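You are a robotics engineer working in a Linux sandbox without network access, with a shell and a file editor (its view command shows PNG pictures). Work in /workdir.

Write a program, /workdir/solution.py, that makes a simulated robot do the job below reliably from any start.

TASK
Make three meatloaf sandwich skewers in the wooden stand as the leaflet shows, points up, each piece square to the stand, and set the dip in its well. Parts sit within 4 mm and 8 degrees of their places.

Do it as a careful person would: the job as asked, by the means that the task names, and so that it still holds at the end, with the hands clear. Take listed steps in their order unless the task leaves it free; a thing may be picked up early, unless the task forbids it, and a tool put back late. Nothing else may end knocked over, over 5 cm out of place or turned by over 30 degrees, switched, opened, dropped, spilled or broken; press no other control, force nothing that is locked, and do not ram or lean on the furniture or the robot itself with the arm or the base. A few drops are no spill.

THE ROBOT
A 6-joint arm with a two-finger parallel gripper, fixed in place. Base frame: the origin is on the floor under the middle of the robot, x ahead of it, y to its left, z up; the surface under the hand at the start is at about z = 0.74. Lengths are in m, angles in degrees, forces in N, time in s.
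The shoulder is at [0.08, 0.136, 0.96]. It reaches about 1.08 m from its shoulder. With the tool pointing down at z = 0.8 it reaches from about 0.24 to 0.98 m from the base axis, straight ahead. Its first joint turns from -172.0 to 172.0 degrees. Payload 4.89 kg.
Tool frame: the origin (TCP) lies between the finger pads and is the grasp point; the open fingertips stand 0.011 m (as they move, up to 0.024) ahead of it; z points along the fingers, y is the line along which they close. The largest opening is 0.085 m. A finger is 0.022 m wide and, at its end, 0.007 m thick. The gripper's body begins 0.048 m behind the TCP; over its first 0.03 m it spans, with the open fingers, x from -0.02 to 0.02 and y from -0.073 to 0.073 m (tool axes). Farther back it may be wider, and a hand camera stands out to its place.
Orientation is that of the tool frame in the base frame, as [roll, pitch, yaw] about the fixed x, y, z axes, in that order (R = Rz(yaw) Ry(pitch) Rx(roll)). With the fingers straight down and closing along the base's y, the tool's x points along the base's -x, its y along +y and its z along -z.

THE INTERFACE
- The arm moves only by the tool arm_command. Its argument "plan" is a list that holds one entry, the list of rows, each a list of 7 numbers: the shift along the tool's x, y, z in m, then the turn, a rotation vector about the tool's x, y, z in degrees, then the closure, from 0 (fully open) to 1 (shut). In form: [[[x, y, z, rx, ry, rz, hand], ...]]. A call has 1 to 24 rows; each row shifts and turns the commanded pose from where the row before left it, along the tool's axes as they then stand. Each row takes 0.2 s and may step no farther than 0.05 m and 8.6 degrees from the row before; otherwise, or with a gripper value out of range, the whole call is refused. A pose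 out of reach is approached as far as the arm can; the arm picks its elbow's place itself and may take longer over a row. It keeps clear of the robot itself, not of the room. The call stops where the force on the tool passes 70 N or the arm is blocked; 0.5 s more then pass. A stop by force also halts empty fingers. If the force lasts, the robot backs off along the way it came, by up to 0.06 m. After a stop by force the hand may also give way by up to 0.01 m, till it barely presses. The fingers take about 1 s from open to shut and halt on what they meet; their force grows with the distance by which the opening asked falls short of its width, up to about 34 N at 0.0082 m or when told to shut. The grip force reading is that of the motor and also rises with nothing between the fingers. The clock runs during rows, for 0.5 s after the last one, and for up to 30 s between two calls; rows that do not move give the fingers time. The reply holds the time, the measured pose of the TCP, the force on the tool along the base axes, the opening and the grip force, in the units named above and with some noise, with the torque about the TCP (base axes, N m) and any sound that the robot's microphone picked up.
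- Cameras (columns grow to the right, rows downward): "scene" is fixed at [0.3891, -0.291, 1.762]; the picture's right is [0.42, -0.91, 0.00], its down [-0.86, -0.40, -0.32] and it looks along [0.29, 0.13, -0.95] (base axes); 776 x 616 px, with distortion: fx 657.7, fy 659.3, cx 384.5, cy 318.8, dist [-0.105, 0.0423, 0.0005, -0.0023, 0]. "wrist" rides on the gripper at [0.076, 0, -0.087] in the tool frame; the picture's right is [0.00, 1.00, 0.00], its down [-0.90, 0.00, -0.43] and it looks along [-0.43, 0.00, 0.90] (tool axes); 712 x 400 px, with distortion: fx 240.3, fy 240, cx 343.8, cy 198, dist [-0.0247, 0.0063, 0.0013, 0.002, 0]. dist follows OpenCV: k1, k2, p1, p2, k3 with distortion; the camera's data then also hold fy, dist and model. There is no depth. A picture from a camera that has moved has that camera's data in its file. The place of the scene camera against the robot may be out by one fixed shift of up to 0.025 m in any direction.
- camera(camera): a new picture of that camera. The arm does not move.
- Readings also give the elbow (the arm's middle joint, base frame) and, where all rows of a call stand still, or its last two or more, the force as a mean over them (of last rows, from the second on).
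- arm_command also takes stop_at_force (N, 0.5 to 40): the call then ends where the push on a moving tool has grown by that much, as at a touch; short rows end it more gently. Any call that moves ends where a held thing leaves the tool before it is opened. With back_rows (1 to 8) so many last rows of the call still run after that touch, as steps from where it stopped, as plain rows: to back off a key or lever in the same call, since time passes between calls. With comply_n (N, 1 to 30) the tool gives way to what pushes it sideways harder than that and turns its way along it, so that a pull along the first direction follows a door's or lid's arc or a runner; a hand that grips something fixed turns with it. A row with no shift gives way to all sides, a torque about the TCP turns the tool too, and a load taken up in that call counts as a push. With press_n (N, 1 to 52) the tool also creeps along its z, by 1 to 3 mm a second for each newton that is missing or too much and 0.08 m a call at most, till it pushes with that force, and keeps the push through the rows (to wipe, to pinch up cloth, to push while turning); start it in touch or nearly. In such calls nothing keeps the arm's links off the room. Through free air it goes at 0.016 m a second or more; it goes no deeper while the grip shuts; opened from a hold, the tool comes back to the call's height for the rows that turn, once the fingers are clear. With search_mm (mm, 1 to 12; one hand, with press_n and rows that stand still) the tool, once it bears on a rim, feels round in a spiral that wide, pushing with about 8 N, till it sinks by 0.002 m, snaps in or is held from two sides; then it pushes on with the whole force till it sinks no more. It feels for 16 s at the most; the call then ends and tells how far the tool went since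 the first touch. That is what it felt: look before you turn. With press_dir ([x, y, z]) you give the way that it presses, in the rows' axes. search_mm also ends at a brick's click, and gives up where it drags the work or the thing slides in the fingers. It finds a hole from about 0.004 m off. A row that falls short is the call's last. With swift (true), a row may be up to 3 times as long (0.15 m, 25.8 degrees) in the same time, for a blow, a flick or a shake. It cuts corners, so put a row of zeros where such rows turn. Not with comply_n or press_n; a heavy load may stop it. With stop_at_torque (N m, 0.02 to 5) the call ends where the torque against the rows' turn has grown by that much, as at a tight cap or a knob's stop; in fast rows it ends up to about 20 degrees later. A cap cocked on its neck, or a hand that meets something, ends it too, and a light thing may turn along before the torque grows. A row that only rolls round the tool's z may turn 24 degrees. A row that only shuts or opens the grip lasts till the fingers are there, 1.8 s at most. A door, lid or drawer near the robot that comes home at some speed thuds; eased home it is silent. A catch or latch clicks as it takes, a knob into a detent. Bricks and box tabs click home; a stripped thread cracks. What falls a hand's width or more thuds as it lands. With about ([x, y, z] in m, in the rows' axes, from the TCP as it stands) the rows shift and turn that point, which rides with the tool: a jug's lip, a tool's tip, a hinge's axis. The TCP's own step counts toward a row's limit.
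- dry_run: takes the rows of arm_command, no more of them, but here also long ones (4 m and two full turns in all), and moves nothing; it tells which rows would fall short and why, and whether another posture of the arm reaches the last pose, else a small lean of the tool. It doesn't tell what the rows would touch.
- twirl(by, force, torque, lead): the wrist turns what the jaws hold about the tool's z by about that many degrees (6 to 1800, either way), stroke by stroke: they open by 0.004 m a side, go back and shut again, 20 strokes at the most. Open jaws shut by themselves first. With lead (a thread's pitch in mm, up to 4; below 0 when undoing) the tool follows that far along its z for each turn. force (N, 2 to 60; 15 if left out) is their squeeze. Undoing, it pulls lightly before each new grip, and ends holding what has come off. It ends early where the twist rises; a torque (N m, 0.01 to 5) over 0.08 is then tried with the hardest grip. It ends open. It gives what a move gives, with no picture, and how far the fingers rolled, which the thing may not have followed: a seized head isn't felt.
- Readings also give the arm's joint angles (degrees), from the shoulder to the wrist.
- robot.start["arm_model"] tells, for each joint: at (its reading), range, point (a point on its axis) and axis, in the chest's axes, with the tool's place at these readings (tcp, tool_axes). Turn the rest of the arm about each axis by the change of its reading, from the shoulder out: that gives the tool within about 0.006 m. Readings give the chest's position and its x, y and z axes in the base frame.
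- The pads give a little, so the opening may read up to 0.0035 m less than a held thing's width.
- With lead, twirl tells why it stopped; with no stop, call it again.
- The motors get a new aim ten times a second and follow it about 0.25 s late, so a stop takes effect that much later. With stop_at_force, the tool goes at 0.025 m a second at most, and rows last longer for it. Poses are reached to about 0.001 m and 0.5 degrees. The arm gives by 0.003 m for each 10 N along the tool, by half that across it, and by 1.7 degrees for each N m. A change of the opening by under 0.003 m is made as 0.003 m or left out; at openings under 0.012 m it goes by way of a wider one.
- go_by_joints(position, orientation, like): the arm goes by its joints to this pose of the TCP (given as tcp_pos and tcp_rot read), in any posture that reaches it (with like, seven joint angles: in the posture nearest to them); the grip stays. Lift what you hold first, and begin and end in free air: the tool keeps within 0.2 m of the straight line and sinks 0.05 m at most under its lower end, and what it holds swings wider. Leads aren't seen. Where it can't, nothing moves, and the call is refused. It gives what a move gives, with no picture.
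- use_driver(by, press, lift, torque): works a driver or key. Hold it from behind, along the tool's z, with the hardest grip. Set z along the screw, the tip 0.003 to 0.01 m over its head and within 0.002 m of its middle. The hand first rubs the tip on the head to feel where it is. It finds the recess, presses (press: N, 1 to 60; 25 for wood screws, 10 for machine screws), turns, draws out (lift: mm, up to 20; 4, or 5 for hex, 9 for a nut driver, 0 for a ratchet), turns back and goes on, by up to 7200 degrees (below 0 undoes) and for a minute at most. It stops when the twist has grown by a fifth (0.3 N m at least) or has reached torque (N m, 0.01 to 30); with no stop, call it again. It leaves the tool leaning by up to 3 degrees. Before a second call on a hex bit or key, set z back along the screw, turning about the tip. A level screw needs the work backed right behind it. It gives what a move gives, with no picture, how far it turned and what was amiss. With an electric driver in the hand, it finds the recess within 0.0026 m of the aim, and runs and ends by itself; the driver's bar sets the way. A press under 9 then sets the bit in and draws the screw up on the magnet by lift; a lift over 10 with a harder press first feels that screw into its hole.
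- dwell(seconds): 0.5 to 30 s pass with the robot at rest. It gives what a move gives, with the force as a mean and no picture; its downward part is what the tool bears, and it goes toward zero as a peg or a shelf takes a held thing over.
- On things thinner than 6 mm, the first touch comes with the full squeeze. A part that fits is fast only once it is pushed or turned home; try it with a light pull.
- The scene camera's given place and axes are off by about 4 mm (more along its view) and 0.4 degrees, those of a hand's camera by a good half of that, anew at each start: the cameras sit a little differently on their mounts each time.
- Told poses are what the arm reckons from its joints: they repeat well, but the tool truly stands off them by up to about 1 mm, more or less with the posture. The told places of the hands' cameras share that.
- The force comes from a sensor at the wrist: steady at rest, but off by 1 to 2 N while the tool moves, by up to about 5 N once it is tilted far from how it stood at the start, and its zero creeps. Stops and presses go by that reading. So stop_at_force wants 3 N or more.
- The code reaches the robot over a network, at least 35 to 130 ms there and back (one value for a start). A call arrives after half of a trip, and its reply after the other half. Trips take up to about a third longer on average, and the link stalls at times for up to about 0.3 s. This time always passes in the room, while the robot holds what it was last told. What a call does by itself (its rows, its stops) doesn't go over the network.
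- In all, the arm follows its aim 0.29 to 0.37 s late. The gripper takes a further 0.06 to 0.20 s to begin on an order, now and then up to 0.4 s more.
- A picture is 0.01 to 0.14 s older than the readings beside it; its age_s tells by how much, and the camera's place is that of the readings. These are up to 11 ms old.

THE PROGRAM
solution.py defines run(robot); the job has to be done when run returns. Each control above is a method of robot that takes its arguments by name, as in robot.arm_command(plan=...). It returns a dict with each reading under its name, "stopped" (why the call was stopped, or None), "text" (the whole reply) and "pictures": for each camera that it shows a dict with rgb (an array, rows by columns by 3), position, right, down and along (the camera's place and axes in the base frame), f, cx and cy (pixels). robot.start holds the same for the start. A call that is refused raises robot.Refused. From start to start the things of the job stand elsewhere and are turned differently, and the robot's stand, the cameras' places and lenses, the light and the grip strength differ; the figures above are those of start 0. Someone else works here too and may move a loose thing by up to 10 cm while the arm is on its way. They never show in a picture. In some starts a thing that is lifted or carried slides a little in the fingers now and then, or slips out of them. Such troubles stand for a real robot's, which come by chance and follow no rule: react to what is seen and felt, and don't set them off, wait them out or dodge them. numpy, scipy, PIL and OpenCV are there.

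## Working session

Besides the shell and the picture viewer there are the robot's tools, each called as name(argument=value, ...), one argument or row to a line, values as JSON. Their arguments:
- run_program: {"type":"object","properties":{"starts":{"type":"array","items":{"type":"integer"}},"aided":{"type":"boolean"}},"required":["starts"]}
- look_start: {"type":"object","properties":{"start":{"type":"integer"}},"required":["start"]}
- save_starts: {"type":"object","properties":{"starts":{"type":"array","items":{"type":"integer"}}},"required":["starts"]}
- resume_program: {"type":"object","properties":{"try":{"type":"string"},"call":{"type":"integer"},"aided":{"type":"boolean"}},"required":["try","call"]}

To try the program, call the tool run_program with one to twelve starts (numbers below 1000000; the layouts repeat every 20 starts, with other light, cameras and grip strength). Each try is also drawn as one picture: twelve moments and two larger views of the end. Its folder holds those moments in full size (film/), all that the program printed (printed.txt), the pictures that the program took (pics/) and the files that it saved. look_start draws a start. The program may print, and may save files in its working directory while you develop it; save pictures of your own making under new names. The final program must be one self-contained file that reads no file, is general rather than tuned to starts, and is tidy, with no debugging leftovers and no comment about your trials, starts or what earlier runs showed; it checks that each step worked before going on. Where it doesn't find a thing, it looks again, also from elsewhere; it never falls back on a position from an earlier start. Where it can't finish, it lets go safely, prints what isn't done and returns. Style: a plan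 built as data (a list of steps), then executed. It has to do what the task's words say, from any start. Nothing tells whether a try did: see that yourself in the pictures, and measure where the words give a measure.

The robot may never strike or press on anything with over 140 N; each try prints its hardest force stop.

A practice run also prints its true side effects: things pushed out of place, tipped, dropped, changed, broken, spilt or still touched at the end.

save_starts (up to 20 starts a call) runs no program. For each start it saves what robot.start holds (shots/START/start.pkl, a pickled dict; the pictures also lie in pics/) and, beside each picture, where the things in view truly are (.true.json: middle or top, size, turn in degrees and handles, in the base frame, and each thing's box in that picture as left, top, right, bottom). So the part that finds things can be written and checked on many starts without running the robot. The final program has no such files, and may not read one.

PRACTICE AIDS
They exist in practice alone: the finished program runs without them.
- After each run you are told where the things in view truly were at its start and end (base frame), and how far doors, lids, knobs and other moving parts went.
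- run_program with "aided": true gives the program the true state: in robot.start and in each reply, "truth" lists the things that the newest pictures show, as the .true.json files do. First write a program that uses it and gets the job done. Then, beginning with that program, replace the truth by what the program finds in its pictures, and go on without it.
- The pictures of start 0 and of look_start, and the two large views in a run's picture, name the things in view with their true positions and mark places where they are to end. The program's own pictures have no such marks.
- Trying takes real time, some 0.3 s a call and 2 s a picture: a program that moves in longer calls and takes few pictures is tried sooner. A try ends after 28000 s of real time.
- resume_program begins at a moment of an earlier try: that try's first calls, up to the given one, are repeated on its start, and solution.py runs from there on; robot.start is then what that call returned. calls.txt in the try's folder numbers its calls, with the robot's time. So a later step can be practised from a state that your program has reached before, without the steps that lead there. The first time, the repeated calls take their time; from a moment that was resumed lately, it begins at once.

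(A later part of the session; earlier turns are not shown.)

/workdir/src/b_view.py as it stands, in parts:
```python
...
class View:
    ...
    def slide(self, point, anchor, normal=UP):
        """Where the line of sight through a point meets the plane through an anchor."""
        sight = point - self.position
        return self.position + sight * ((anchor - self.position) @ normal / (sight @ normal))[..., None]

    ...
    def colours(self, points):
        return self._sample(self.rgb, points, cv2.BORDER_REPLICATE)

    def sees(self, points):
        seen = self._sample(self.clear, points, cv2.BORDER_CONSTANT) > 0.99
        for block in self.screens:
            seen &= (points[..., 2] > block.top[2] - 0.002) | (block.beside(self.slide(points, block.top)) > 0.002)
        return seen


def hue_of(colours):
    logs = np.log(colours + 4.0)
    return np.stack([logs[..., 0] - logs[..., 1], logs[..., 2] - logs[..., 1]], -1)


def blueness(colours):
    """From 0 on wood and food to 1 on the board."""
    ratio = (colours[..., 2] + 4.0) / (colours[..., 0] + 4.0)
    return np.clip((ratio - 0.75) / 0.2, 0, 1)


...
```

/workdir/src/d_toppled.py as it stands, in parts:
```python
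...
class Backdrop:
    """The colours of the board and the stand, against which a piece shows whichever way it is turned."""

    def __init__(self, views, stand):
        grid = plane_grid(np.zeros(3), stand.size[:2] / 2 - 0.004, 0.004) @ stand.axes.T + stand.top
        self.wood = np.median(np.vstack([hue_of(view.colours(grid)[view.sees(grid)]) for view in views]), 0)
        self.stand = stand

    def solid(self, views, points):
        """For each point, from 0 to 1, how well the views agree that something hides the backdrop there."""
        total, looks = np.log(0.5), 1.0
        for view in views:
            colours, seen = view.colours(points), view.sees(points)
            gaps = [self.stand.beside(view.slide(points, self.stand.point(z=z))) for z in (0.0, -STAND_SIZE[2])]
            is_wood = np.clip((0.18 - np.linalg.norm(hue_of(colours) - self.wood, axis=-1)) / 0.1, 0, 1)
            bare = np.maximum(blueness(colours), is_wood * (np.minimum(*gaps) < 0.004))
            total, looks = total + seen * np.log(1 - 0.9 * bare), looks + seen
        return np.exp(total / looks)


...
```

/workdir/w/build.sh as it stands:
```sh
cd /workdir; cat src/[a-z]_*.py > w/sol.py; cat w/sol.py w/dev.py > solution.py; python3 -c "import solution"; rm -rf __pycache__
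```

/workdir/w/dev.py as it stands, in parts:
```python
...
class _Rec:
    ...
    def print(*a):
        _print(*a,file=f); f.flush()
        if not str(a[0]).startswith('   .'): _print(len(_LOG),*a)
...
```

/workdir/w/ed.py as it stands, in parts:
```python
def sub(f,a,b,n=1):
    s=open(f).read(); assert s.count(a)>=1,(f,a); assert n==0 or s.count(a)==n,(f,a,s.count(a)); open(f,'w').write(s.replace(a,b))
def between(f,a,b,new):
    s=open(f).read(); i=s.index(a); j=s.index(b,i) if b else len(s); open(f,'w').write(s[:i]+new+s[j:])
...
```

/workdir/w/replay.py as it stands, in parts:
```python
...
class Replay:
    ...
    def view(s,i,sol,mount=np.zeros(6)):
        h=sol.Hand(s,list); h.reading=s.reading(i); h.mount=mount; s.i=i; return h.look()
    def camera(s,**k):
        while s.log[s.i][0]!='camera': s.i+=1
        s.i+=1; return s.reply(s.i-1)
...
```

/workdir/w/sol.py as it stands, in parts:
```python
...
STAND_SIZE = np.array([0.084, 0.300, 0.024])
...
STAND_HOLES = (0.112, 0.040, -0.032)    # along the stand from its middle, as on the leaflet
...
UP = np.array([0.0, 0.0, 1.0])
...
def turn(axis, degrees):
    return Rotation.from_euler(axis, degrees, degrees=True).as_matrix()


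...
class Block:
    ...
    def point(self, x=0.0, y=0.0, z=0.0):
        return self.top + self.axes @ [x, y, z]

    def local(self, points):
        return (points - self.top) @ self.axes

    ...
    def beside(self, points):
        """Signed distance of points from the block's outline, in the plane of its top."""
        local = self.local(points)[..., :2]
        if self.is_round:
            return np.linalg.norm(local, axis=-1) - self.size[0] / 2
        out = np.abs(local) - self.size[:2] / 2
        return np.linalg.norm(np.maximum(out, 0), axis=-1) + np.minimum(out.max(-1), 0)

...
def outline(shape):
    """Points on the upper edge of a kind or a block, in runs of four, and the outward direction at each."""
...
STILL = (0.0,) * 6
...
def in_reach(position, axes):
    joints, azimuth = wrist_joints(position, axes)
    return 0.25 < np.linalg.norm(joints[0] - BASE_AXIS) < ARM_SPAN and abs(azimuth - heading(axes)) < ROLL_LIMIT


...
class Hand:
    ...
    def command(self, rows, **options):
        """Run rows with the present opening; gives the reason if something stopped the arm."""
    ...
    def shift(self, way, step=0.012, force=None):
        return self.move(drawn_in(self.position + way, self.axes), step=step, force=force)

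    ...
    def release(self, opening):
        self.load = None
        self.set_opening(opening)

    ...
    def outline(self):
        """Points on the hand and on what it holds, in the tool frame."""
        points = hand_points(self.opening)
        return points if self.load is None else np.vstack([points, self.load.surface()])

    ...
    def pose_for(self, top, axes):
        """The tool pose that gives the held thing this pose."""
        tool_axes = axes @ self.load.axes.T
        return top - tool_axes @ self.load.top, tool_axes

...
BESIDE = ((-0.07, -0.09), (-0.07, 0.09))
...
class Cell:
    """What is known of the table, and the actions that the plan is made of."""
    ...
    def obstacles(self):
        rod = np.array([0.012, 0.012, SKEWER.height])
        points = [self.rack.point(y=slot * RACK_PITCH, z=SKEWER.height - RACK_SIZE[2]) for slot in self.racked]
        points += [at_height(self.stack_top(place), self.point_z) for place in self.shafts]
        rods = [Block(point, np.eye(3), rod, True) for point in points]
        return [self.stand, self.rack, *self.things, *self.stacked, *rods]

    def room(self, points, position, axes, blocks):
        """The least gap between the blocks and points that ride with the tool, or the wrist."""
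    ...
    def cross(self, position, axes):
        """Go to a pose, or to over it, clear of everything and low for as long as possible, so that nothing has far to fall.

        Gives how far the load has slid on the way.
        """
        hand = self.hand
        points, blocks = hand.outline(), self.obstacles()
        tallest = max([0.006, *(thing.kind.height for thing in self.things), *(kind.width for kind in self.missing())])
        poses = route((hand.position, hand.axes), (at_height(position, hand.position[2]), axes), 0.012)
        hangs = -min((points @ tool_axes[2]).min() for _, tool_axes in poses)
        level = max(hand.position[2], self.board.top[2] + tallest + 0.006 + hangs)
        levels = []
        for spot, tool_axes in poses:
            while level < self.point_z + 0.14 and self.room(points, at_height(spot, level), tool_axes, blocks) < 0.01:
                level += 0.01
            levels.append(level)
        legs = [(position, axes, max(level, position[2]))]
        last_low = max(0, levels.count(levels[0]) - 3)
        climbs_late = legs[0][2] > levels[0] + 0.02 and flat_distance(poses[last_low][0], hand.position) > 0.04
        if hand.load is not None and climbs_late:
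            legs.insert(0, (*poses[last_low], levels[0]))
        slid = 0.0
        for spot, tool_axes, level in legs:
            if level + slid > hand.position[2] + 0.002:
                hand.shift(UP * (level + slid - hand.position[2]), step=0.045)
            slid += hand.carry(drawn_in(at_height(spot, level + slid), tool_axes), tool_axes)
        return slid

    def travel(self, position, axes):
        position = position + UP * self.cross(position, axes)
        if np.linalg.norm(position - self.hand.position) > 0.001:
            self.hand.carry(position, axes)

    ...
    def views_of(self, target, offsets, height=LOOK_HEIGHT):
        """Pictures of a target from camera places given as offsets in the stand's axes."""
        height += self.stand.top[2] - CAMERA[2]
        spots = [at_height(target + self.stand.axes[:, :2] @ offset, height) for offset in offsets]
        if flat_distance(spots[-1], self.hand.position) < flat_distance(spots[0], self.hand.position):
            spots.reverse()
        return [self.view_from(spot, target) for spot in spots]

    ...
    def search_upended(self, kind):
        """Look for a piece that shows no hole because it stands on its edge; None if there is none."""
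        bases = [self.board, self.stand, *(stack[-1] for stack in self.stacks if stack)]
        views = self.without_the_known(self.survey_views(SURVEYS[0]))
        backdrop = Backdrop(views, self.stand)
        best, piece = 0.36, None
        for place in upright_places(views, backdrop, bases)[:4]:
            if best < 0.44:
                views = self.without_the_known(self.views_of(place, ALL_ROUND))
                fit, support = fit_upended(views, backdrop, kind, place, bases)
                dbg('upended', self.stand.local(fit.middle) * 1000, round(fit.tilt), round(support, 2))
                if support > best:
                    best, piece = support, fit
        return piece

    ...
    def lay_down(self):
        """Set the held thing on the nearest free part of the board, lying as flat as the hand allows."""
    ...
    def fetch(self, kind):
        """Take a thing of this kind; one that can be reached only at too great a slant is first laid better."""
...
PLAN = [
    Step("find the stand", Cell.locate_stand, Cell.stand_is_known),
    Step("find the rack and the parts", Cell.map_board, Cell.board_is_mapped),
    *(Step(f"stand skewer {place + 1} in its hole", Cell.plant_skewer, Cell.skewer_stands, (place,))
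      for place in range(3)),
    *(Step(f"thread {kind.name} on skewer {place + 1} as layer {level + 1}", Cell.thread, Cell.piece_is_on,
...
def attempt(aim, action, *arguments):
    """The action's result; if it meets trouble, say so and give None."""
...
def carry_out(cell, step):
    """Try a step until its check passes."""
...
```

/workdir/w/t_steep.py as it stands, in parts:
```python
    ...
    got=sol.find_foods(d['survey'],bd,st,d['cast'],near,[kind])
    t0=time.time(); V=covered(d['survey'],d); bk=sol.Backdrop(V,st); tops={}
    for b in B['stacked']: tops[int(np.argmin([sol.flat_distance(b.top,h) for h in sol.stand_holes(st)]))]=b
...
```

```bash
cd /workdir && cat src/e_hand.py; cat w/steep.py; cat w/ed.py; cat w/exp6.py; cat w/dev.py
```

```text
# --------------------------------------------------------------------------- the arm

FULL_OPENING = 0.085
PAD_HALF_WIDTH = 0.011
PALM = 0.048                        # behind the TCP
CAMERA = np.array([0.076, 0.0, -0.087])
BASE_AXIS = np.array([0.06, 0.0, 0.96])
ARM_SPAN = 0.802                    # shoulder to wrist with the elbow still a little bent
WRIST_ASIDE, WRIST_LINK, WRIST_TO_TCP, WRIST_RADIUS = 0.134, 0.100, 0.242, 0.07
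ROLL_LIMIT = 160.0
FIRM = 2.0                          # grip force that is enough for food, which dents from 7 N on
STILL = (0.0,) * 6
HOP = 0.018
HOVER = 0.032                       # over a thing, before taking it and after leaving it


def fingertip(opening):
    """How far the fingertips stand ahead of the TCP."""
    return 0.011 + 0.92 * (np.sqrt(0.05715 ** 2 - (opening / 2 - 0.0049) ** 2) - 0.043)


def heading(axes):
    """The tool's yaw, as in pointing_down."""
    return float(np.degrees(np.arctan2(-axes[0, 1], axes[1, 1])))


def hand_boxes(opening):
    """The hand as boxes (low corner, high corner) in the tool frame; the last three are out of the camera's view."""
    tip, half = fingertip(opening), opening / 2
    finger = [((-PAD_HALF_WIDTH, half, tip - 0.007), (PAD_HALF_WIDTH, half + 0.0075, tip)),
              ((-PAD_HALF_WIDTH, half, tip - 0.038), (PAD_HALF_WIDTH, half + 0.0125, tip - 0.007)),
              ((-0.02, half, tip - 0.065), (0.02, half + 0.031, tip - 0.038)),
              ((-0.02, half, -0.10), (0.02, min(half + 0.045, 0.074), tip - 0.065))]
    boxes = finger + [((x0, -y1, z0), (x1, -y0, z1)) for (x0, y0, z0), (x1, y1, z1) in finger]
    boxes += [((-0.02, -0.045, -0.08), (0.02, 0.045, -PALM)),
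              ((-0.04, -0.04, -0.20), (0.04, 0.04, -0.08)),
              ((0.068, -0.018, -0.12), (0.107, 0.018, -0.078)),
              ((-0.062, -0.022, -0.127), (-0.035, 0.022, -0.078))]
    return np.array(boxes)


def box_points(low, high, spacing=np.inf):
    """Points on the faces of a box; its corners alone if no spacing is given."""
    lines = [np.linspace(a, b, 2 + int((b - a) / spacing)) for a, b in zip(low, high)]
    points = np.stack(np.meshgrid(*lines), -1).reshape(-1, 3)
    return points[(np.isclose(points, low) | np.isclose(points, high)).any(1)]


@lru_cache(maxsize=None)
def hand_points(opening):
    return np.vstack([box_points(low, high, 0.004 if high[2] > -0.02 else 0.009) for low, high in hand_boxes(opening)])


def wrist_joints(position, axes):
    """The middles of the two wrist housings and the arm's azimuth for a tool pose."""
    last = position - WRIST_TO_TCP * axes[:, 2]
    out = last - BASE_AXIS
    azimuth = np.arctan2(out[1], out[0]) - np.arcsin(min(1.0, WRIST_ASIDE / np.hypot(out[0], out[1])))
    shoulder_axis = np.array([-np.sin(azimuth), np.cos(azimuth), 0.0])
    first = last - WRIST_ASIDE * shoulder_axis - WRIST_LINK * unit(np.cross(axes[:, 2], shoulder_axis))
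    return np.array([first, last]), np.degrees(azimuth)


def in_reach(position, axes):
    joints, azimuth = wrist_joints(position, axes)
    return 0.25 < np.linalg.norm(joints[0] - BASE_AXIS) < ARM_SPAN and abs(azimuth - heading(axes)) < ROLL_LIMIT


def drawn_in(position, axes):
    """The position, drawn toward the robot as far as needed to be within the span of the arm."""
    inward = unit(at_height(BASE_AXIS - position, 0.0))
    for _ in range(20):
        excess = np.linalg.norm(wrist_joints(position, axes)[0][0] - BASE_AXIS) - ARM_SPAN
        if excess < 0:
            break
        position = position + inward * (excess + 0.0005)
    return position


def between(start, end, share):
    """The pose at a share of the way between two poses; the tool never turns through its back."""
    yaws = heading(start[1]), heading(end[1])
    first, last = turn("z", -yaws[0]) @ start[1], turn("z", -yaws[1]) @ end[1]
    lean = Rotation.from_rotvec(share * Rotation.from_matrix(first.T @ last).as_rotvec()).as_matrix()
    return start[0] + share * (end[0] - start[0]), turn("z", yaws[0] + share * (yaws[1] - yaws[0])) @ first @ lean


def route(start, end, step):
    """Poses from one to another, at most a step or a row apart, straight where that keeps them in reach."""
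    lean = np.degrees(np.arccos(np.clip(start[1][:, 2] @ end[1][:, 2], -1, 1)))
    swing = abs(heading(end[1]) - heading(start[1])) + lean
    count = int(max(1, np.ceil(np.linalg.norm(end[0] - start[0]) / step), np.ceil(swing / 7.5)))
    while True:
        inner = [between(start, end, k / count) for k in range(1, count)]
        poses = [start, *((drawn_in(*pose), pose[1]) for pose in inner), end]
        if count > 200 or max(np.linalg.norm(b[0] - a[0]) for a, b in zip(poses, poses[1:])) < 0.049:
            return poses
        count += 1 + count // 4


class Hand:
    """Moves the tool to poses in the base frame and keeps track of the commanded pose and of what is held."""

    def __init__(self, robot, obstacles):
        self.robot = robot
        self.obstacles = obstacles
        self.reading = robot.start
        self.position, self.axes = self.measured()
        self.opening = FULL_OPENING
        self.mount = np.zeros(6)
        self.load = None            # what is held, as a Block in the tool frame

    def measured(self):
        axes = Rotation.from_euler("xyz", self.reading["tcp_rot"], degrees=True).as_matrix()
        return np.array(self.reading["tcp_pos"], float), axes

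    def command(self, rows, **options):
        """Run rows with the present opening; gives the reason if something stopped the arm."""
        closure = float(np.clip(1 - self.opening / FULL_OPENING, 0, 1))
        try:
            self.reading = self.robot.arm_command(plan=[[[*map(float, row), closure] for row in rows]], **options)
        except self.robot.Refused as refusal:
            raise Trouble(f"the robot refused a move ({refusal})") from refusal
        stopped = self.reading["stopped"]
        if stopped:
            self.position, self.axes = self.measured()
            dbg('stopped', stopped[:60], self.reading['force'], self.position, self.reading['width'], self.reading['finger_force'])
        return stopped

    def move(self, position, axes=None, step=0.045, force=None):
        """Go to a pose; with a force, stop at a touch.  Tells whether the pose was reached."""
        end = np.array(position, float), self.axes if axes is None else axes
        options = {} if force is None else {"stop_at_force": force}
        for _ in range(8):
            poses = route((self.position, self.axes), end, step)[:24]
            rows = [[*(a[1].T @ (b[0] - a[0])), *Rotation.from_matrix(a[1].T @ b[1]).as_rotvec(degrees=True)]
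                    for a, b in zip(poses, poses[1:])]
            stopped = self.command(rows + [STILL], **options)
            on_track = not stopped and np.linalg.norm(self.measured()[0] - poses[-1][0]) < 0.004
            self.position, self.axes = between(poses[-1], self.measured(), 0.3 if on_track else 1.0)
            self.mind_load()
            if on_track and poses[-1] is end:
                return True
            if stopped and "left the tool" not in stopped:
                break
        if force is None:
            raise Trouble(f"the arm did not get there ({stopped or 'out of reach'})")
        return False

    def shift(self, way, step=0.012, force=None):
        return self.move(drawn_in(self.position + way, self.axes), step=step, force=force)

    def carry(self, position, axes):
        """Go to a pose.  A skewer hangs far enough to catch on things if it slides, so it is taken there in hops.

        Gives how far it has slid; the hand has risen by as much.
        """
        if self.load is None or self.load.kind is not SKEWER or abs(self.slant) > 10:
            self.move(position, axes)
            return 0.0
        slid = 0.0
        for spot, tool_axes in route((self.position, self.axes), (position, axes), HOP)[1:]:
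            slid += self.make_up_for_slide()
            self.move(spot + UP * slid, tool_axes)
        return slid + self.make_up_for_slide()

    def make_up_for_slide(self):
        """Look at the held skewer's point and rise by as much as it has slid; gives that length."""
        slide = sight_point(self.look(), self.to_base(self.load))
        dbg('point', None if slide is None else round(slide * 1000, 1), round(float(sight_point.wedge.max()), 2))
        if slide is None or slide < 0.003:
            return 0.0
        self.load.top = self.load.point(z=-slide)
        self.shift(UP * slide)
        return slide

    def set_opening(self, opening):
        self.opening = float(np.clip(opening, 0.0, FULL_OPENING))
        self.command([STILL] * 2)

    def close_on(self, kind):
        """Close for a light hold; tells whether the opening then suits such a thing."""
        for opening in kind.grips:
            if opening != kind.grips[0]:
                self.set_opening(kind.width + 0.004)        # the jaws make no small changes
            self.set_opening(opening)
            self.command([STILL])
            dbg('grip', kind.name, round(opening * 1000, 1), self.reading['width'], self.reading['finger_force'], self.reading['force'])
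            if self.reading["finger_force"] > FIRM:
                break
        return max(kind.width - 0.005, kind.width / 2) < self.reading["width"] < kind.width + 0.003

    @property
    def feels_load(self):
        return self.reading["width"] > self.opening + 0.0006 and self.reading["finger_force"] > FIRM

    def feels_anything(self):
        """Whether the fingers meet any resistance; so small a force takes several readings to tell from noise."""
        for _ in range(4):
            if self.reading["finger_force"] > FIRM / 4:
                return True
            self.command([STILL])
        return False

    def mind_load(self):
        """Notice the loss of what is held; where the fingers do not feel it clearly, look for it."""
        if self.load is not None and not self.feels_load and (self.load.kind is SKEWER or self.sight_load() is None):
            name, self.load = self.load.kind.name, None
            raise Trouble(f"the {name} slipped out of the fingers")

    def hold(self, thing):
        """Note a thing as held: the pads have centred it and turned it square to themselves."""
        self.load = self.to_tool(thing)
        self.load = Block.of(thing.kind, self.load.top * [1, 0, 1], turn("y", 180.0 + self.slant))

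    def release(self, opening):
        self.load = None
        self.set_opening(opening)

    def is_hidden(self, thing):
        """Whether the top of a thing is turned away from the camera or has something known in front of it."""
        sight = np.linspace(thing.top, self.position + self.axes @ CAMERA, 40)
        higher = [block for block in self.obstacles() if block.top[2] > thing.top[2] + 0.003]
        return (unit(sight[-1] - sight[0]) @ thing.axes[:, 2] < 0.35
                or any(block.distance(sight[1:]).min() < 0.004 for block in higher))

    def sight_load(self):
        """How far a picture puts the held thing from its noted place, in the tool frame; None if it is not seen.

        One that is hidden can only be felt.
        """
        held = self.to_base(self.load)
        if self.is_hidden(held):
            return np.zeros(3) if self.feels_anything() else None
        top = sight_top(self.look(), held, 0.010)
        dbg('load', held.kind.name, self.load.top * 1000, None if top is None else self.measured()[1].T @ (top - held.top) * 1000, self.reading['finger_force'])
        return None if top is None else self.measured()[1].T @ (top - held.top)

    def sees_load(self):
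        """Whether the thing just gripped is seen near its noted place, which is then corrected."""
        off = self.sight_load()
        if off is None or np.linalg.norm(off) > 0.004:
            return False
        self.load.top = self.load.top + off
        return True

    def load_stays(self):
        """Whether the held thing is still between the pads.  One that seems nearer to the camera has slid down."""
        off = self.sight_load()
        if off is None or abs(off[1]) > 0.002 or not -0.0025 < off[0] < 0.007:
            return False
        if off[0] > 0.0015:
            sight = self.load.top + off - CAMERA
            off = off - sight * off[0] / sight[0]
        self.load.top = self.load.top + off
        return True

    def check_load(self):
        if not self.load_stays():
            raise Trouble(f"the {self.load.kind.name} has shifted in the fingers")

    @property
    def slant(self):
        """How far the held thing is turned about the closing axis from standing upright under the hand."""
        return float(np.degrees(np.arctan2(-self.load.axes[0, 2], -self.load.axes[2, 2])))

    def outline(self):
        """Points on the hand and on what it holds, in the tool frame."""
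        points = hand_points(self.opening)
        return points if self.load is None else np.vstack([points, self.load.surface()])

    def to_tool(self, block):
        position, axes = self.measured()
        return Block(axes.T @ (block.top - position), axes.T @ block.axes, block.size, block.is_round, block.kind)

    def to_base(self, block):
        position, axes = self.measured()
        return Block(position + axes @ block.top, axes @ block.axes, block.size, block.is_round, block.kind)

    def pose_for(self, top, axes):
        """The tool pose that gives the held thing this pose."""
        tool_axes = axes @ self.load.axes.T
        return top - tool_axes @ self.load.top, tool_axes

    def look(self):
        position, axes = self.measured()
        picture = self.robot.camera(camera="wrist")["pictures"]["wrist"]
        boxes = hand_boxes(self.reading["width"])[:-3]
        return View(picture, self.mount, [position + box_points(*box) @ axes.T for box in boxes])

    def look_past_load(self):
        view = self.look()
        if self.load is not None:
            view.cover(self.to_base(self.load).surface())
        return view


import sys,glob,pickle,numpy as np
sys.path.insert(0,'w')
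import sol
from replay import Replay
np.set_printoptions(precision=2,suppress=True,linewidth=200)
KIND={k.name:k for k in (*sol.FOODS,sol.DIP,sol.SKEWER)}
def cases(pat='runs/028_*'):
    for r in sorted(glob.glob(pat)):
        try: D=pickle.load(open(r+'/steep.pkl','rb'))
        except FileNotFoundError: continue
        R=Replay(r)
        for d in D:
            i0,i1,i2=d['calls']
            d['survey']=[R.view(i,sol,d['mount']) for i in range(i0,i1) if i in R.file]
            d['close']=[R.view(i,sol,d['mount']) for i in range(i1,i2) if i in R.file]
            d['B']={n:[sol.Block(t,a,s,rd,KIND.get(k)) for t,a,s,rd,k in v] for n,v in d['blocks'].items()}
            d['c']=np.array(d['truth']['centre']); d['run']=r[5:]
            yield d
if __name__=='__main__':
    import cv2
    rows=[]
    for d in cases():
        bz=d['B']['board'][0].top[2]; out=[]
        for vs in (d['survey'],d['close']):
            S=[s for v in vs for s in sol.spot_foods(v,bz)]
            near=[s for s in S if np.linalg.norm(np.cross(sol.unit(s.point-s.view.position),d['c']-s.view.position))<0.011]
            H=[(np.round((p-d['c'])*1e3).astype(int).tolist(),len(g),round(min(s.uneven for s in g),2)) for p,g in sol.match_holes(S,bz) if np.linalg.norm(p-d['c'])<0.016]
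            out+=[len(near),H]
        print(d['run'],d['kind'],d['truth']['tilt'],np.round(d['B']['stand'][0].local(d['c'])*1e3).astype(int),*out)
        ims=[]
        for v in d['close']:
            u,w=np.round(v.pixels(d['c'])).astype(int); im=cv2.copyMakeBorder(v.rgb.astype(np.uint8),60,60,60,60,0)[w:w+120,u:u+120]
            ims.append(im[:,:,::-1] if im.shape[:2]==(120,120) else np.zeros((120,120,3),np.uint8))
        rows.append(np.hstack(ims))
    cv2.imwrite('w/a.png',np.vstack(rows))
def sub(f,a,b,n=1):
    s=open(f).read(); assert s.count(a)>=1,(f,a); assert n==0 or s.count(a)==n,(f,a,s.count(a)); open(f,'w').write(s.replace(a,b))
def between(f,a,b,new):
    s=open(f).read(); i=s.index(a); j=s.index(b,i) if b else len(s); open(f,'w').write(s[:i]+new+s[j:])
A,B,C,D,E,F,G=['src/'+x+'.py' for x in 'a_head b_view c_stand d_things e_hand f_job g_plan'.split()]

import pickle as _p6
def run(robot):
    rng=np.random.default_rng(int(abs(robot.start['tcp_pos'][0])*1e6+abs(robot.start['tcp_pos'][1])*1e5))
    cell=Cell(robot); hand=cell.hand; data=[]
    for step in PLAN[:5]: assert carry_out(cell,step)
    def truth(): return robot.camera(camera='wrist')['truth']
    def loose(kind):
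        out=[]
        for t in truth():
            c=np.array(t['centre'])
            if kind.name in t['name'] and all(np.linalg.norm(c-o.middle)>0.012 for o in cell.things+cell.stacked) and all(np.linalg.norm(c-s)>.008 for s in steep): out.append(t)
        return out
    steep=[]
    for step in PLAN[5:17]:
        place,level,kind=step.arguments; lost=False
        if len(cell.stacks[place])!=level: continue
        for mode in ('diag','perp','diag'):
            try:
                cell.fetch(kind)
                top=cell.stack_top(place)+UP*kind.height
                axes=cell.roomiest(top+UP*0.01,(90,-90))
                goal=at_height(top,cell.point_z+kind.height+0.016)
                here=at_height(hand.to_base(hand.load).top,goal[2])
                if mode=='perp': here=goal+cell.stand.axes[:,0]*0.1*np.sign(cell.stand.local(here)[0])
                pts=np.linspace(here,goal,60); pts=pts[cell.stand.beside(pts)<0.012]
                p=pts[rng.integers(len(pts))]; way=unit(goal-here)
                cell.travel(*hand.pose_for(p-way*0.04,axes))
                cl=1-hand.opening/FULL_OPENING; w=hand.axes.T@way*0.04
                robot.arm_command(plan=[[[*w,0,0,0,cl],[*(w*.3),0,0,0,cl-.1],[0,0,0,0,0,0,cl-.1]]])
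                hand.load=None; hand.opening+=0.0085; hand.command([STILL]*4); hand.position,hand.axes=hand.measured()
                cell.views_of(p,BESIDE[:1],0.2); T=loose(kind)
                if not T: cell.views_of(p,FURTHER[:1],0.25); T=loose(kind)
                if not T: print(kind.name,mode,'gone'); lost=True; break
                t=min(T,key=lambda t:np.linalg.norm(np.array(t['centre'])-p)); c=np.array(t['centre'])
                print('%s L%d P%d %s at'%(kind.name,level,place,mode),np.round(cell.stand.local(p)[:2]*1e3).astype(int),'->',np.round(cell.stand.local(c)*1e3).astype(int),'tilt',t.get('tilt'))
                tilt=t.get('tilt') or 0; tilt=min(tilt,180-tilt)
                if any(flat_distance(c,h)<0.004 for h in stand_holes(cell.stand)): print('   threaded'); break
                if tilt>38:
                    i0=len(_LOG)
                    cell.survey_views(SURVEYS[0]); i1=len(_LOG)
                    cell.views_of(c,BESIDE+FURTHER+((0.07,-0.06),(0.07,0.06),(0.0,0.0)))
                    data.append(dict(kind=kind.name,truth=t,calls=(i0,i1,len(_LOG)),mount=hand.mount,cast=cell.cast,
                        blocks={n:[(b.top,b.axes,b.size,b.is_round,b.kind and b.kind.name) for b in v] for n,v in dict(stand=[cell.stand],board=[cell.board],rack=[cell.rack],things=cell.things,stacked=cell.stacked).items()}))
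                    _p6.dump(data,open('steep.pkl','wb'))
                    steep.append(c); cell.unfound+=1
                    if all(o.kind is not kind for o in cell.things): lost=True; break
                else: cell.things.append(Block.of(kind,c+UP*kind.height/2))
            except Trouble as e:
                print('   trouble:',e)
                if hand.load is not None: attempt('x',cell.lay_down)
                if all(o.kind is not kind for o in cell.things): lost=True; break
        if not lost and any(o.kind is kind for o in cell.things):
            attempt(step.aim,step.action,cell,*step.arguments)
            if hand.load is not None: attempt('x',cell.lay_down)

# ---- development harness
import pickle as _pk, time as _tm, traceback as _tb
np.set_printoptions(precision=4, suppress=True, linewidth=200)
_LOG=[]
def dbg(*a): print('   .',len(_LOG),*a)
class _Rec:
    def __init__(s,r): s._r=r; s.start=r.start; s.Refused=r.Refused
    def __getattr__(s,n):
        f=getattr(s._r,n)
        def g(**k):
            r=f(**k); _LOG.append((n,k,{a:b for a,b in r.items() if a!='pictures'})); return r
        return g
def _save(robot,extra=None):
    _pk.dump(dict(start={a:b for a,b in robot.start.items() if a!='pictures'},log=_LOG,extra=extra),open('log.pkl','wb'))
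_run=run
_print=print
def run(robot):
    import io,builtins
    global print
    f=open('full.txt','w')
    def print(*a):
        _print(*a,file=f); f.flush()
        if not str(a[0]).startswith('   .'): _print(len(_LOG),*a)
    try: _run(_Rec(robot))
    except Exception: print(_tb.format_exc())
    finally: _save(robot)
```

```bash
cd /workdir && python3 - <<'E'
import sys; sys.path.insert(0,'w')
from ed import *
T='src/d_toppled.py'
sub(T,'def __init__(self, views, stand):','def __init__(self, views, stand, board):')
sub(T,'        self.stand = stand\n','        self.stand, self.board = stand, board\n')
between(T,'            colours, seen = view.colours','            total, looks = total + seen','''            colours = view.colours(points)
            gaps = [self.stand.beside(view.slide(points, self.stand.point(z=z))) for z in (0.0, -STAND_SIZE[2])]
            on_stand = np.minimum(*gaps) < 0.004
            seen = view.sees(points) & (on_stand | (self.board.beside(view.slide(points, self.board.top)) < -0.006))
            is_wood = np.clip((0.18 - np.linalg.norm(hue_of(colours) - self.wood, axis=-1)) / 0.1, 0, 1)
            bare = np.maximum(blueness(colours), is_wood * on_stand)
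''')
sub(F,'Backdrop(views, self.stand)','Backdrop(views, self.stand, self.board)')
sub('w/t_steep.py','sol.Backdrop(V,st)','sol.Backdrop(V,st,bd)')
E
sh w/build.sh; timeout 550 python3 w/t_steep.py
```

```text
028_start60 toast 90 [-62 148  -1] byhole [] places 2 [0] 0.3s
      place [-59 130   8] err [ 0.01  0.38 -0.19] tilt 90 sup 0.51 8.9s
      place [  14 -102    8] err [  78.28 -226.89   19.56] tilt 57 sup 0.32 10.8s
028_start60 toast 90 [56 59 -1] byhole [] places 4 [0, 1] 0.3s
      place [63 44  8] err [-0.27  0.69 -0.37] tilt 89 sup 0.58 9.7s
      place [-59 132   8] err [-117.61   89.16   -0.03] tilt 89 sup 0.43 9.5s
028_start60 cheese 56 [  49 -109   -2] byhole [] places 6 [0] 0.4s
      place [ 42 -92   8] err [ 0.22  0.41 -0.89] tilt 58 sup 0.60 12.3s
      place [61 42  8] err [ -5.69 159.03  -1.94] tilt 47 sup 0.40 10.7s
028_start65 toast 134 [-25  71  22] byhole [('toast', 48, 0.66)] places 4 [1, 3] 0.3s
      place [-34  59   8] err [ 0.68  0.73 -0.08] tilt 47 sup 0.58 12.1s
      place [-40 123   8] err [-1.29 39.23 -1.86] tilt 40 sup 0.38 11.5s
028_start65 meatloaf 90 [ 99 108  -1] byhole [] places 5 [0] 0.3s
      place [ 88 112   8] err [0.35 0.86 0.02] tilt 89 sup 0.63 9.9s
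      place [-40 125   8] err [-136.28   -2.27   34.68] tilt 88 sup 0.44 12.5s
028_start65 tomato 94 [ -7 113  67] byhole [] places 8 [5, 7] 0.3s
      place [-6 90 62] err [  3.07  -7.57 -16.37] tilt 45 sup 0.43 11.4s
      place [ 90 112   8] err [105.48  -6.34 -68.07] tilt 88 sup 0.49 8.8s
028_start67 toast 90 [-7 61 24] byhole [] places 4 [0] 0.3s
      place [-12  66   8] err [-0.02  0.01 -1.21] tilt 88 sup 0.54 10.0s
      place [-16 100  46] err [ 1.09 50.79 14.49] tilt 65 sup 0.42 14.6s
028_start67 toast 90 [-21  35  24] byhole [] places 3 [] 0.4s
      place [-12  66   8] err [ 2.2  10.24 -1.7 ] tilt 77 sup 0.41 12.2s
028_start67 meatloaf 46 [-73  56  -1] byhole [('meatloaf', 49, 0.67)] places 7 [1] 0.3s
      place [-60  66   8] err [-0.77  0.56 -1.95] tilt 48 sup 0.55 9.6s
      place [-54   2   8] err [ 14.73 -51.44  -1.77] tilt 38 sup 0.49 11.4s
```

```bash
cd /workdir && python3 - <<'E'
import sys; sys.path.insert(0,'w')
from ed import *
sub(F,'best, piece = 0.36, None','best, piece = 0.42, None')
sub(F,'if best < 0.44:','if best < 0.5:')
sub(F,'''        """Go to a pose, or to over it, clear of everything and low for as long as possible, so that nothing has far to fall.

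        Gives how far''','''        """Go to a pose, or to over it, clear of everything but as low as possible, so that nothing has far to fall.

        Gives how far''')
E
cat > w/exp7.py <<'E'

def run(robot):
    seed=int(abs(robot.start['tcp_pos'][0])*1e6+abs(robot.start['tcp_pos'][1])*1e5)
    rng=np.random.default_rng(seed)
    cell=Cell(robot); hand=cell.hand
    staged={int(rng.integers(8,11)),int(rng.integers(11,14)),int(rng.integers(14,17))}
    for i,step in enumerate(PLAN):
        if i in staged:
            place,level,kind=step.arguments
            try:
                cell.fetch(kind)
                g=int(rng.integers(2)); y=(STAND_HOLES[g]+STAND_HOLES[g+1])/2
                best=None
                for yaw in (90,-90):
                    for tilt in (55,-55):
                        axes=cell.stand.axes@turn('z',yaw)@turn('y',tilt)
                        top=cell.stand.point(rng.uniform(-.012,.012),y,0.125)+axes[:,2]*kind.height/2
                        pose=hand.pose_for(top,axes)
                        if in_reach(*pose) and cell.room(hand.outline(),*pose,cell.obstacles())>0.003: best=pose
                if best is None: print('no staging pose'); cell.lay_down()
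                else:
                    cell.travel(*best); hand.release(kind.width+0.012); hand.command([STILL]*4); hand.shift(UP*0.04)
                    cell.views_of(cell.stand.point(0,y,0),BESIDE[:1],0.2)
                    for t in robot.camera(camera='wrist')['truth']:
                        c=np.array(t['centre'])
                        if kind.name in t['name'] and all(np.linalg.norm(c-o.middle)>0.012 for o in cell.things+cell.stacked):
                            print('STAGED',kind.name,'L%d P%d'%(level,place),np.round(cell.stand.local(c)*1e3).astype(int),'tilt',t.get('tilt'))
            except Trouble as e:
                print('   staging trouble:',e)
                if hand.load is not None: attempt('x',cell.lay_down)
        if not carry_out(cell,step):
            attempt("let go", cell.let_go); print('NOT DONE',step.aim); return
    print('done')
E
sh w/build.sh; cat w/sol.py w/exp7.py w/dev.py > solution.py; python3 -c "import ast;ast.parse(open('solution.py').read())"
```

```text
(no output)
```

run_program(
  starts=[60,65,67,68],
  aided=true,
)

```text
start 60: the program ran to its end; ended at 2070 s after 1336 calls; force stops 0; side effects: none; picture: runs/029_start60/film.png
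truly, at the start (base frame, m): dip pot middle [0.753, -0.241, 0.771], turned 58.0 degrees; toast square middle [0.554, -0.021, 0.759], turned 154.0 degrees; toast square middle [0.564, 0.123, 0.759], turned 98.0 degrees; steel skewer middle [0.76, -0.031, 0.804], turned -90.0 degrees; meatloaf square middle [0.567, -0.383, 0.76], turned 43.0 degrees; tomato slice middle [0.501, -0.298, 0.757], turned -113.0 degrees; toast square middle [0.778, 0.036, 0.759], turned -39.0 degrees; toast square middle [0.68, 0.237, 0.759], turned -94.0 degrees; steel skewer middle [0.76, -0.076, 0.804], turned -90.0 degrees; meatloaf square middle [0.564, -0.106, 0.76], turned 68.0 degrees; cheese square middle [0.778, -0.449, 0.757], turned -13.0 degrees; toast square middle [0.648, 0.132, 0.759], turned 5.0 degrees; toast square middle [0.775, 0.201, 0.759], turned -30.0 degrees; steel skewer middle [0.76, -0.121, 0.804], turned -90.0 degrees; meatloaf square middle [0.668, -0.494, 0.748], turned 48.0 degrees; cucumber slice middle [0.707, -0.318, 0.757], turned -122.0 degrees
truly, at the end (base frame, m): dip pot middle [0.753, -0.241, 0.771], turned 58.0 degrees; toast square middle [0.554, -0.021, 0.759], turned 154.0 degrees; toast square middle [0.661, -0.131, 0.783], turned -173.0 degrees; steel skewer middle [0.66, 0.014, 0.808], turned -91.0 degrees; meatloaf square middle [0.725, -0.027, 0.771], turned -90.0 degrees; tomato slice middle [0.673, -0.031, 0.794], turned -178.0 degrees; toast square middle [0.778, 0.036, 0.759], turned -39.0 degrees; toast square middle [0.66, -0.058, 0.783], turned 179.0 degrees; steel skewer middle [0.66, -0.056, 0.808], turned -75.0 degrees; meatloaf square middle [0.661, 0.015, 0.798], turned 1.0 degrees; cheese square middle [0.778,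 -0.449, 0.757], turned -13.0 degrees; toast square middle [0.661, 0.014, 0.783], turned 92.0 degrees; toast square middle [0.775, 0.201, 0.759], turned -30.0 degrees; steel skewer middle [0.66, -0.131, 0.808], turned -91.0 degrees; meatloaf square middle [0.66, -0.13, 0.798], turned 179.0 degrees; cucumber slice middle [0.707, -0.318, 0.757], turned -122.0 degrees
355 STAGED meatloaf L1 P1 [-15  -6  19] tilt 29
465 thread meatloaf on skewer 3 as layer 2: the piece did not go over the skewer's point
558 STAGED tomato L2 P0 [13 67 18] tilt 20
675 thread tomato on skewer 1 as layer 3: the tomato is not where it was
692 thread tomato on skewer 1 as layer 3: the tomato is not where it was
893 thread tomato on skewer 1 as layer 3: the tomato is not where it was
1084 thread tomato on skewer 1 as layer 3: the tomato is not where it was
1249 thread tomato on skewer 1 as layer 3: the tomato is not where it was
1266 thread tomato on skewer 1 as layer 3: the tomato is not where it was
1336 NOT DONE thread tomato on skewer 1 as layer 3

start 65: the program ran to its end; ended at 1605 s after 1158 calls; force stops 0; side effects: none; picture: runs/029_start65/film.png
truly, at the start (base frame, m): dip pot middle [0.476, -0.105, 0.771], turned 97.0 degrees; toast square middle [0.508, 0.305, 0.756], turned -18.0 degrees; toast square middle [0.576, 0.288, 0.759], turned 178.0 degrees; steel skewer middle [0.71, 0.019, 0.804], turned -90.0 degrees; meatloaf square middle [0.461, -0.213, 0.76], turned 110.0 degrees; tomato slice middle [0.482, -0.29, 0.757], turned 118.0 degrees; toast square middle [0.602, 0.208, 0.759], turned -97.0 degrees; toast square middle [0.715, 0.07, 0.759], turned 20.0 degrees; steel skewer middle [0.71, -0.026, 0.804], turned -90.0 degrees; meatloaf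 square middle [0.588, -0.285, 0.76], turned -170.0 degrees; cheese square middle [0.486, -0.395, 0.757], turned -137.0 degrees; toast square middle [0.702, 0.167, 0.759], turned -162.0 degrees; toast square middle [0.652, 0.284, 0.759], turned 159.0 degrees; steel skewer middle [0.71, -0.071, 0.804], turned -90.0 degrees; meatloaf square middle [0.704, -0.227, 0.76], turned -72.0 degrees; cucumber slice middle [0.489, -0.476, 0.745], turned -130.0 degrees
truly, at the end (base frame, m): dip pot middle [0.476, -0.105, 0.771], turned 97.0 degrees; toast square middle [0.611, 0.057, 0.823], turned -91.0 degrees; toast square middle [0.611, 0.059, 0.783], turned 90.0 degrees; steel skewer middle [0.611, 0.058, 0.808], turned -91.0 degrees; meatloaf square middle [0.608, 0.012, 0.798], turned 180.0 degrees; tomato slice middle [0.61, 0.058, 0.811], turned 37.0 degrees; toast square middle [0.611, -0.015, 0.783], turned 174.0 degrees; toast square middle [0.624, -0.057, 0.811], turned 179.0 degrees; steel skewer middle [0.61, -0.016, 0.808], turned -76.0 degrees; meatloaf square middle [0.61, 0.059, 0.798], turned -90.0 degrees; cheese square middle [0.611, -0.016, 0.81], turned -90.0 degrees; toast square middle [0.611, -0.088, 0.783], turned -90.0 degrees; toast square middle [0.61, -0.016, 0.822], turned 90.0 degrees; steel skewer middle [0.61, -0.087, 0.808], turned -92.0 degrees; meatloaf square middle [0.61, -0.087, 0.798], turned -90.0 degrees; cucumber slice middle [0.61, -0.087, 0.811], turned 125.0 degrees
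366 STAGED meatloaf L1 P1 [-8 -3 20] tilt 28
445 thread meatloaf on skewer 3 as layer 2: the meatloaf has shifted in the fingers
604 STAGED cucumber L2 P2 [23 73 42] tilt 20
776 STAGED toast L3 P2 [14 -2 36] tilt 61
811 thread toast on skewer 3 as layer 4: the toast is not where it was
845 thread toast on skewer 3 as layer 4: the toast is not where it was
861 thread toast on skewer 3 as layer 4: the toast is not where it was
1072 thread toast on skewer 3 as layer 4: the toast is not where it was
1106 thread toast on skewer 3 as layer 4: the toast is not where it was
1140 thread toast on skewer 3 as layer 4: the toast is not where it was
1158 NOT DONE thread toast on skewer 3 as layer 4

start 67: the program ran to its end; ended at 1062 s after 765 calls; force stops 0; side effects: none; picture: runs/029_start67/film.png
truly, at the start (base frame, m): dip pot middle [0.595, -0.354, 0.771], turned -91.0 degrees; toast square middle [0.601, 0.069, 0.759], turned 66.0 degrees; toast square middle [0.618, 0.256, 0.759], turned 75.0 degrees; steel skewer middle [0.81, 0.018, 0.804], turned -90.0 degrees; meatloaf square middle [0.826, -0.156, 0.76], turned 48.0 degrees; tomato slice middle [0.618, -0.165, 0.757], turned 91.0 degrees; toast square middle [0.633, 0.143, 0.759], turned -16.0 degrees; toast square middle [0.841, 0.286, 0.759], turned 69.0 degrees; steel skewer middle [0.81, -0.027, 0.804], turned -90.0 degrees; meatloaf square middle [0.586, -0.099, 0.76], turned -15.0 degrees; cheese square middle [0.674, -0.267, 0.757], turned -19.0 degrees; toast square middle [0.761, 0.203, 0.759], turned -164.0 degrees; toast square middle [0.821, 0.098, 0.759], turned -165.0 degrees; steel skewer middle [0.81, -0.072, 0.804], turned -90.0 degrees; meatloaf square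 middle [0.823, -0.314, 0.76], turned -15.0 degrees; cucumber slice middle [0.725, -0.455, 0.745], turned 94.0 degrees
truly, at the end (base frame, m): dip pot middle [0.595, -0.354, 0.771], turned -91.0 degrees; toast square middle [0.601, 0.069, 0.759], turned 66.0 degrees; toast square middle [0.711, -0.017, 0.783], turned 1.0 degrees; steel skewer middle [0.711, 0.058, 0.808], turned -90.0 degrees; meatloaf square middle [0.713, -0.018, 0.813], turned 1.0 degrees; tomato slice middle [0.618, -0.165, 0.757], turned 91.0 degrees; toast square middle [0.71, 0.058, 0.783], turned -90.0 degrees; toast square middle [0.841, 0.286, 0.759], turned 69.0 degrees; steel skewer middle [0.712, -0.017, 0.808], turned -75.0 degrees; meatloaf square middle [0.711, 0.059, 0.798], turned -90.0 degrees; cheese square middle [0.674, -0.267, 0.757], turned -19.0 degrees; toast square middle [0.711, -0.088, 0.783], turned -90.0 degrees; toast square middle [0.821, 0.098, 0.759], turned -165.0 degrees; steel skewer middle [0.711, -0.089, 0.808], turned -90.0 degrees; meatloaf square middle [0.717, 0.011, 0.798], turned -89.0 degrees; cucumber slice middle [0.725, -0.455, 0.745], turned 94.0 degrees
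317 STAGED meatloaf L1 P0 [ 8 67 20] tilt 34
444 thread meatloaf on skewer 3 as layer 2: the meatloaf is not where it was
478 thread meatloaf on skewer 3 as layer 2: the meatloaf is not where it was
512 thread meatloaf on skewer 3 as layer 2: the meatloaf is not where it was
656 thread meatloaf on skewer 3 as layer 2: the fingers cannot get at the meatloaf
672 thread meatloaf on skewer 3 as layer 2: the meatloaf is not where it was
706 thread meatloaf on skewer 3 as layer 2: the meatloaf is not where it was
765 NOT DONE thread meatloaf on skewer 3 as layer 2

start 68: the program ran to its end; ended at 2361 s after 1607 calls; force stops 0; side effects: sk under2 broken; picture: runs/029_start68/film.png
truly, at the start (base frame, m): dip pot middle [0.522, -0.228, 0.771], turned -84.0 degrees; toast square middle [0.764, 0.112, 0.755], turned -25.0 degrees; toast square middle [0.507, 0.095, 0.759], turned -88.0 degrees; steel skewer middle [0.71, -0.131, 0.804], turned -90.0 degrees; meatloaf square middle [0.593, -0.434, 0.76], turned -17.0 degrees; tomato slice middle [0.708, -0.428, 0.757], turned -146.0 degrees; toast square middle [0.505, -0.037, 0.759], turned 94.0 degrees; toast square middle [0.6, 0.062, 0.759], turned 26.0 degrees; steel skewer middle [0.71, -0.176, 0.804], turned -90.0 degrees; meatloaf square middle [0.474, -0.296, 0.76], turned 64.0 degrees; cheese square middle [0.701, -0.651, 0.745], turned 153.0 degrees; toast square middle [0.652, -0.012, 0.759], turned 177.0 degrees; toast square middle [0.689, -0.086, 0.759], turned 87.0 degrees; steel skewer middle [0.71, -0.221, 0.804], turned -90.0 degrees; meatloaf square middle [0.532, -0.573, 0.755], turned -30.0 degrees; cucumber slice middle [0.704, -0.51, 0.757], turned -91.0 degrees
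truly, at the end (base frame, m): dip pot middle [0.611, -0.29, 0.775], turned 7.0 degrees; toast square middle [0.611, -0.215, 0.783], turned -91.0 degrees; toast square middle [0.612, -0.069, 0.783], turned 0.0 degrees; steel skewer middle [0.612, -0.07, 0.808], turned -90.0 degrees; meatloaf square middle [0.612, -0.069, 0.798], turned -90.0 degrees; tomato slice middle [0.613, -0.07, 0.811], turned -23.0 degrees; toast square middle [0.611, -0.141, 0.783], turned 180.0 degrees; toast square middle [0.612, -0.069, 0.823], turned 90.0 degrees; steel skewer middle [0.613, -0.143, 0.808], turned -76.0 degrees; meatloaf square middle [0.613, -0.215, 0.798], turned 3.0 degrees; cheese square middle [0.613, -0.144, 0.809], turned -91.0 degrees; toast square middle [0.613, -0.144, 0.821], turned 175.0 degrees; toast square middle [0.611, -0.214, 0.823], turned 180.0 degrees; steel skewer middle [0.612, -0.214, 0.808], turned -90.0 degrees; meatloaf square middle [0.624, -0.114, 0.798], turned 90.0 degrees; cucumber slice middle [0.612, -0.215, 0.811], turned -170.0 degrees
377 STAGED meatloaf L1 P1 [ 3 -4 21] tilt 30
504 thread meatloaf on skewer 3 as layer 2: the piece did not go over the skewer's point
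597 STAGED tomato L2 P0 [-9 -3 24] tilt 70
720 thread tomato on skewer 1 as layer 3: the tomato is not where it was
911 thread tomato on skewer 1 as layer 3: the tomato is not where it was
1107 thread tomato on skewer 1 as layer 3: the tomato slipped out of the fingers
1430 STAGED toast L3 P2 [ 2 -7 45] tilt 43
1510 thread toast on skewer 3 as layer 4: the piece did not go over the skewer's point
1607 done
```

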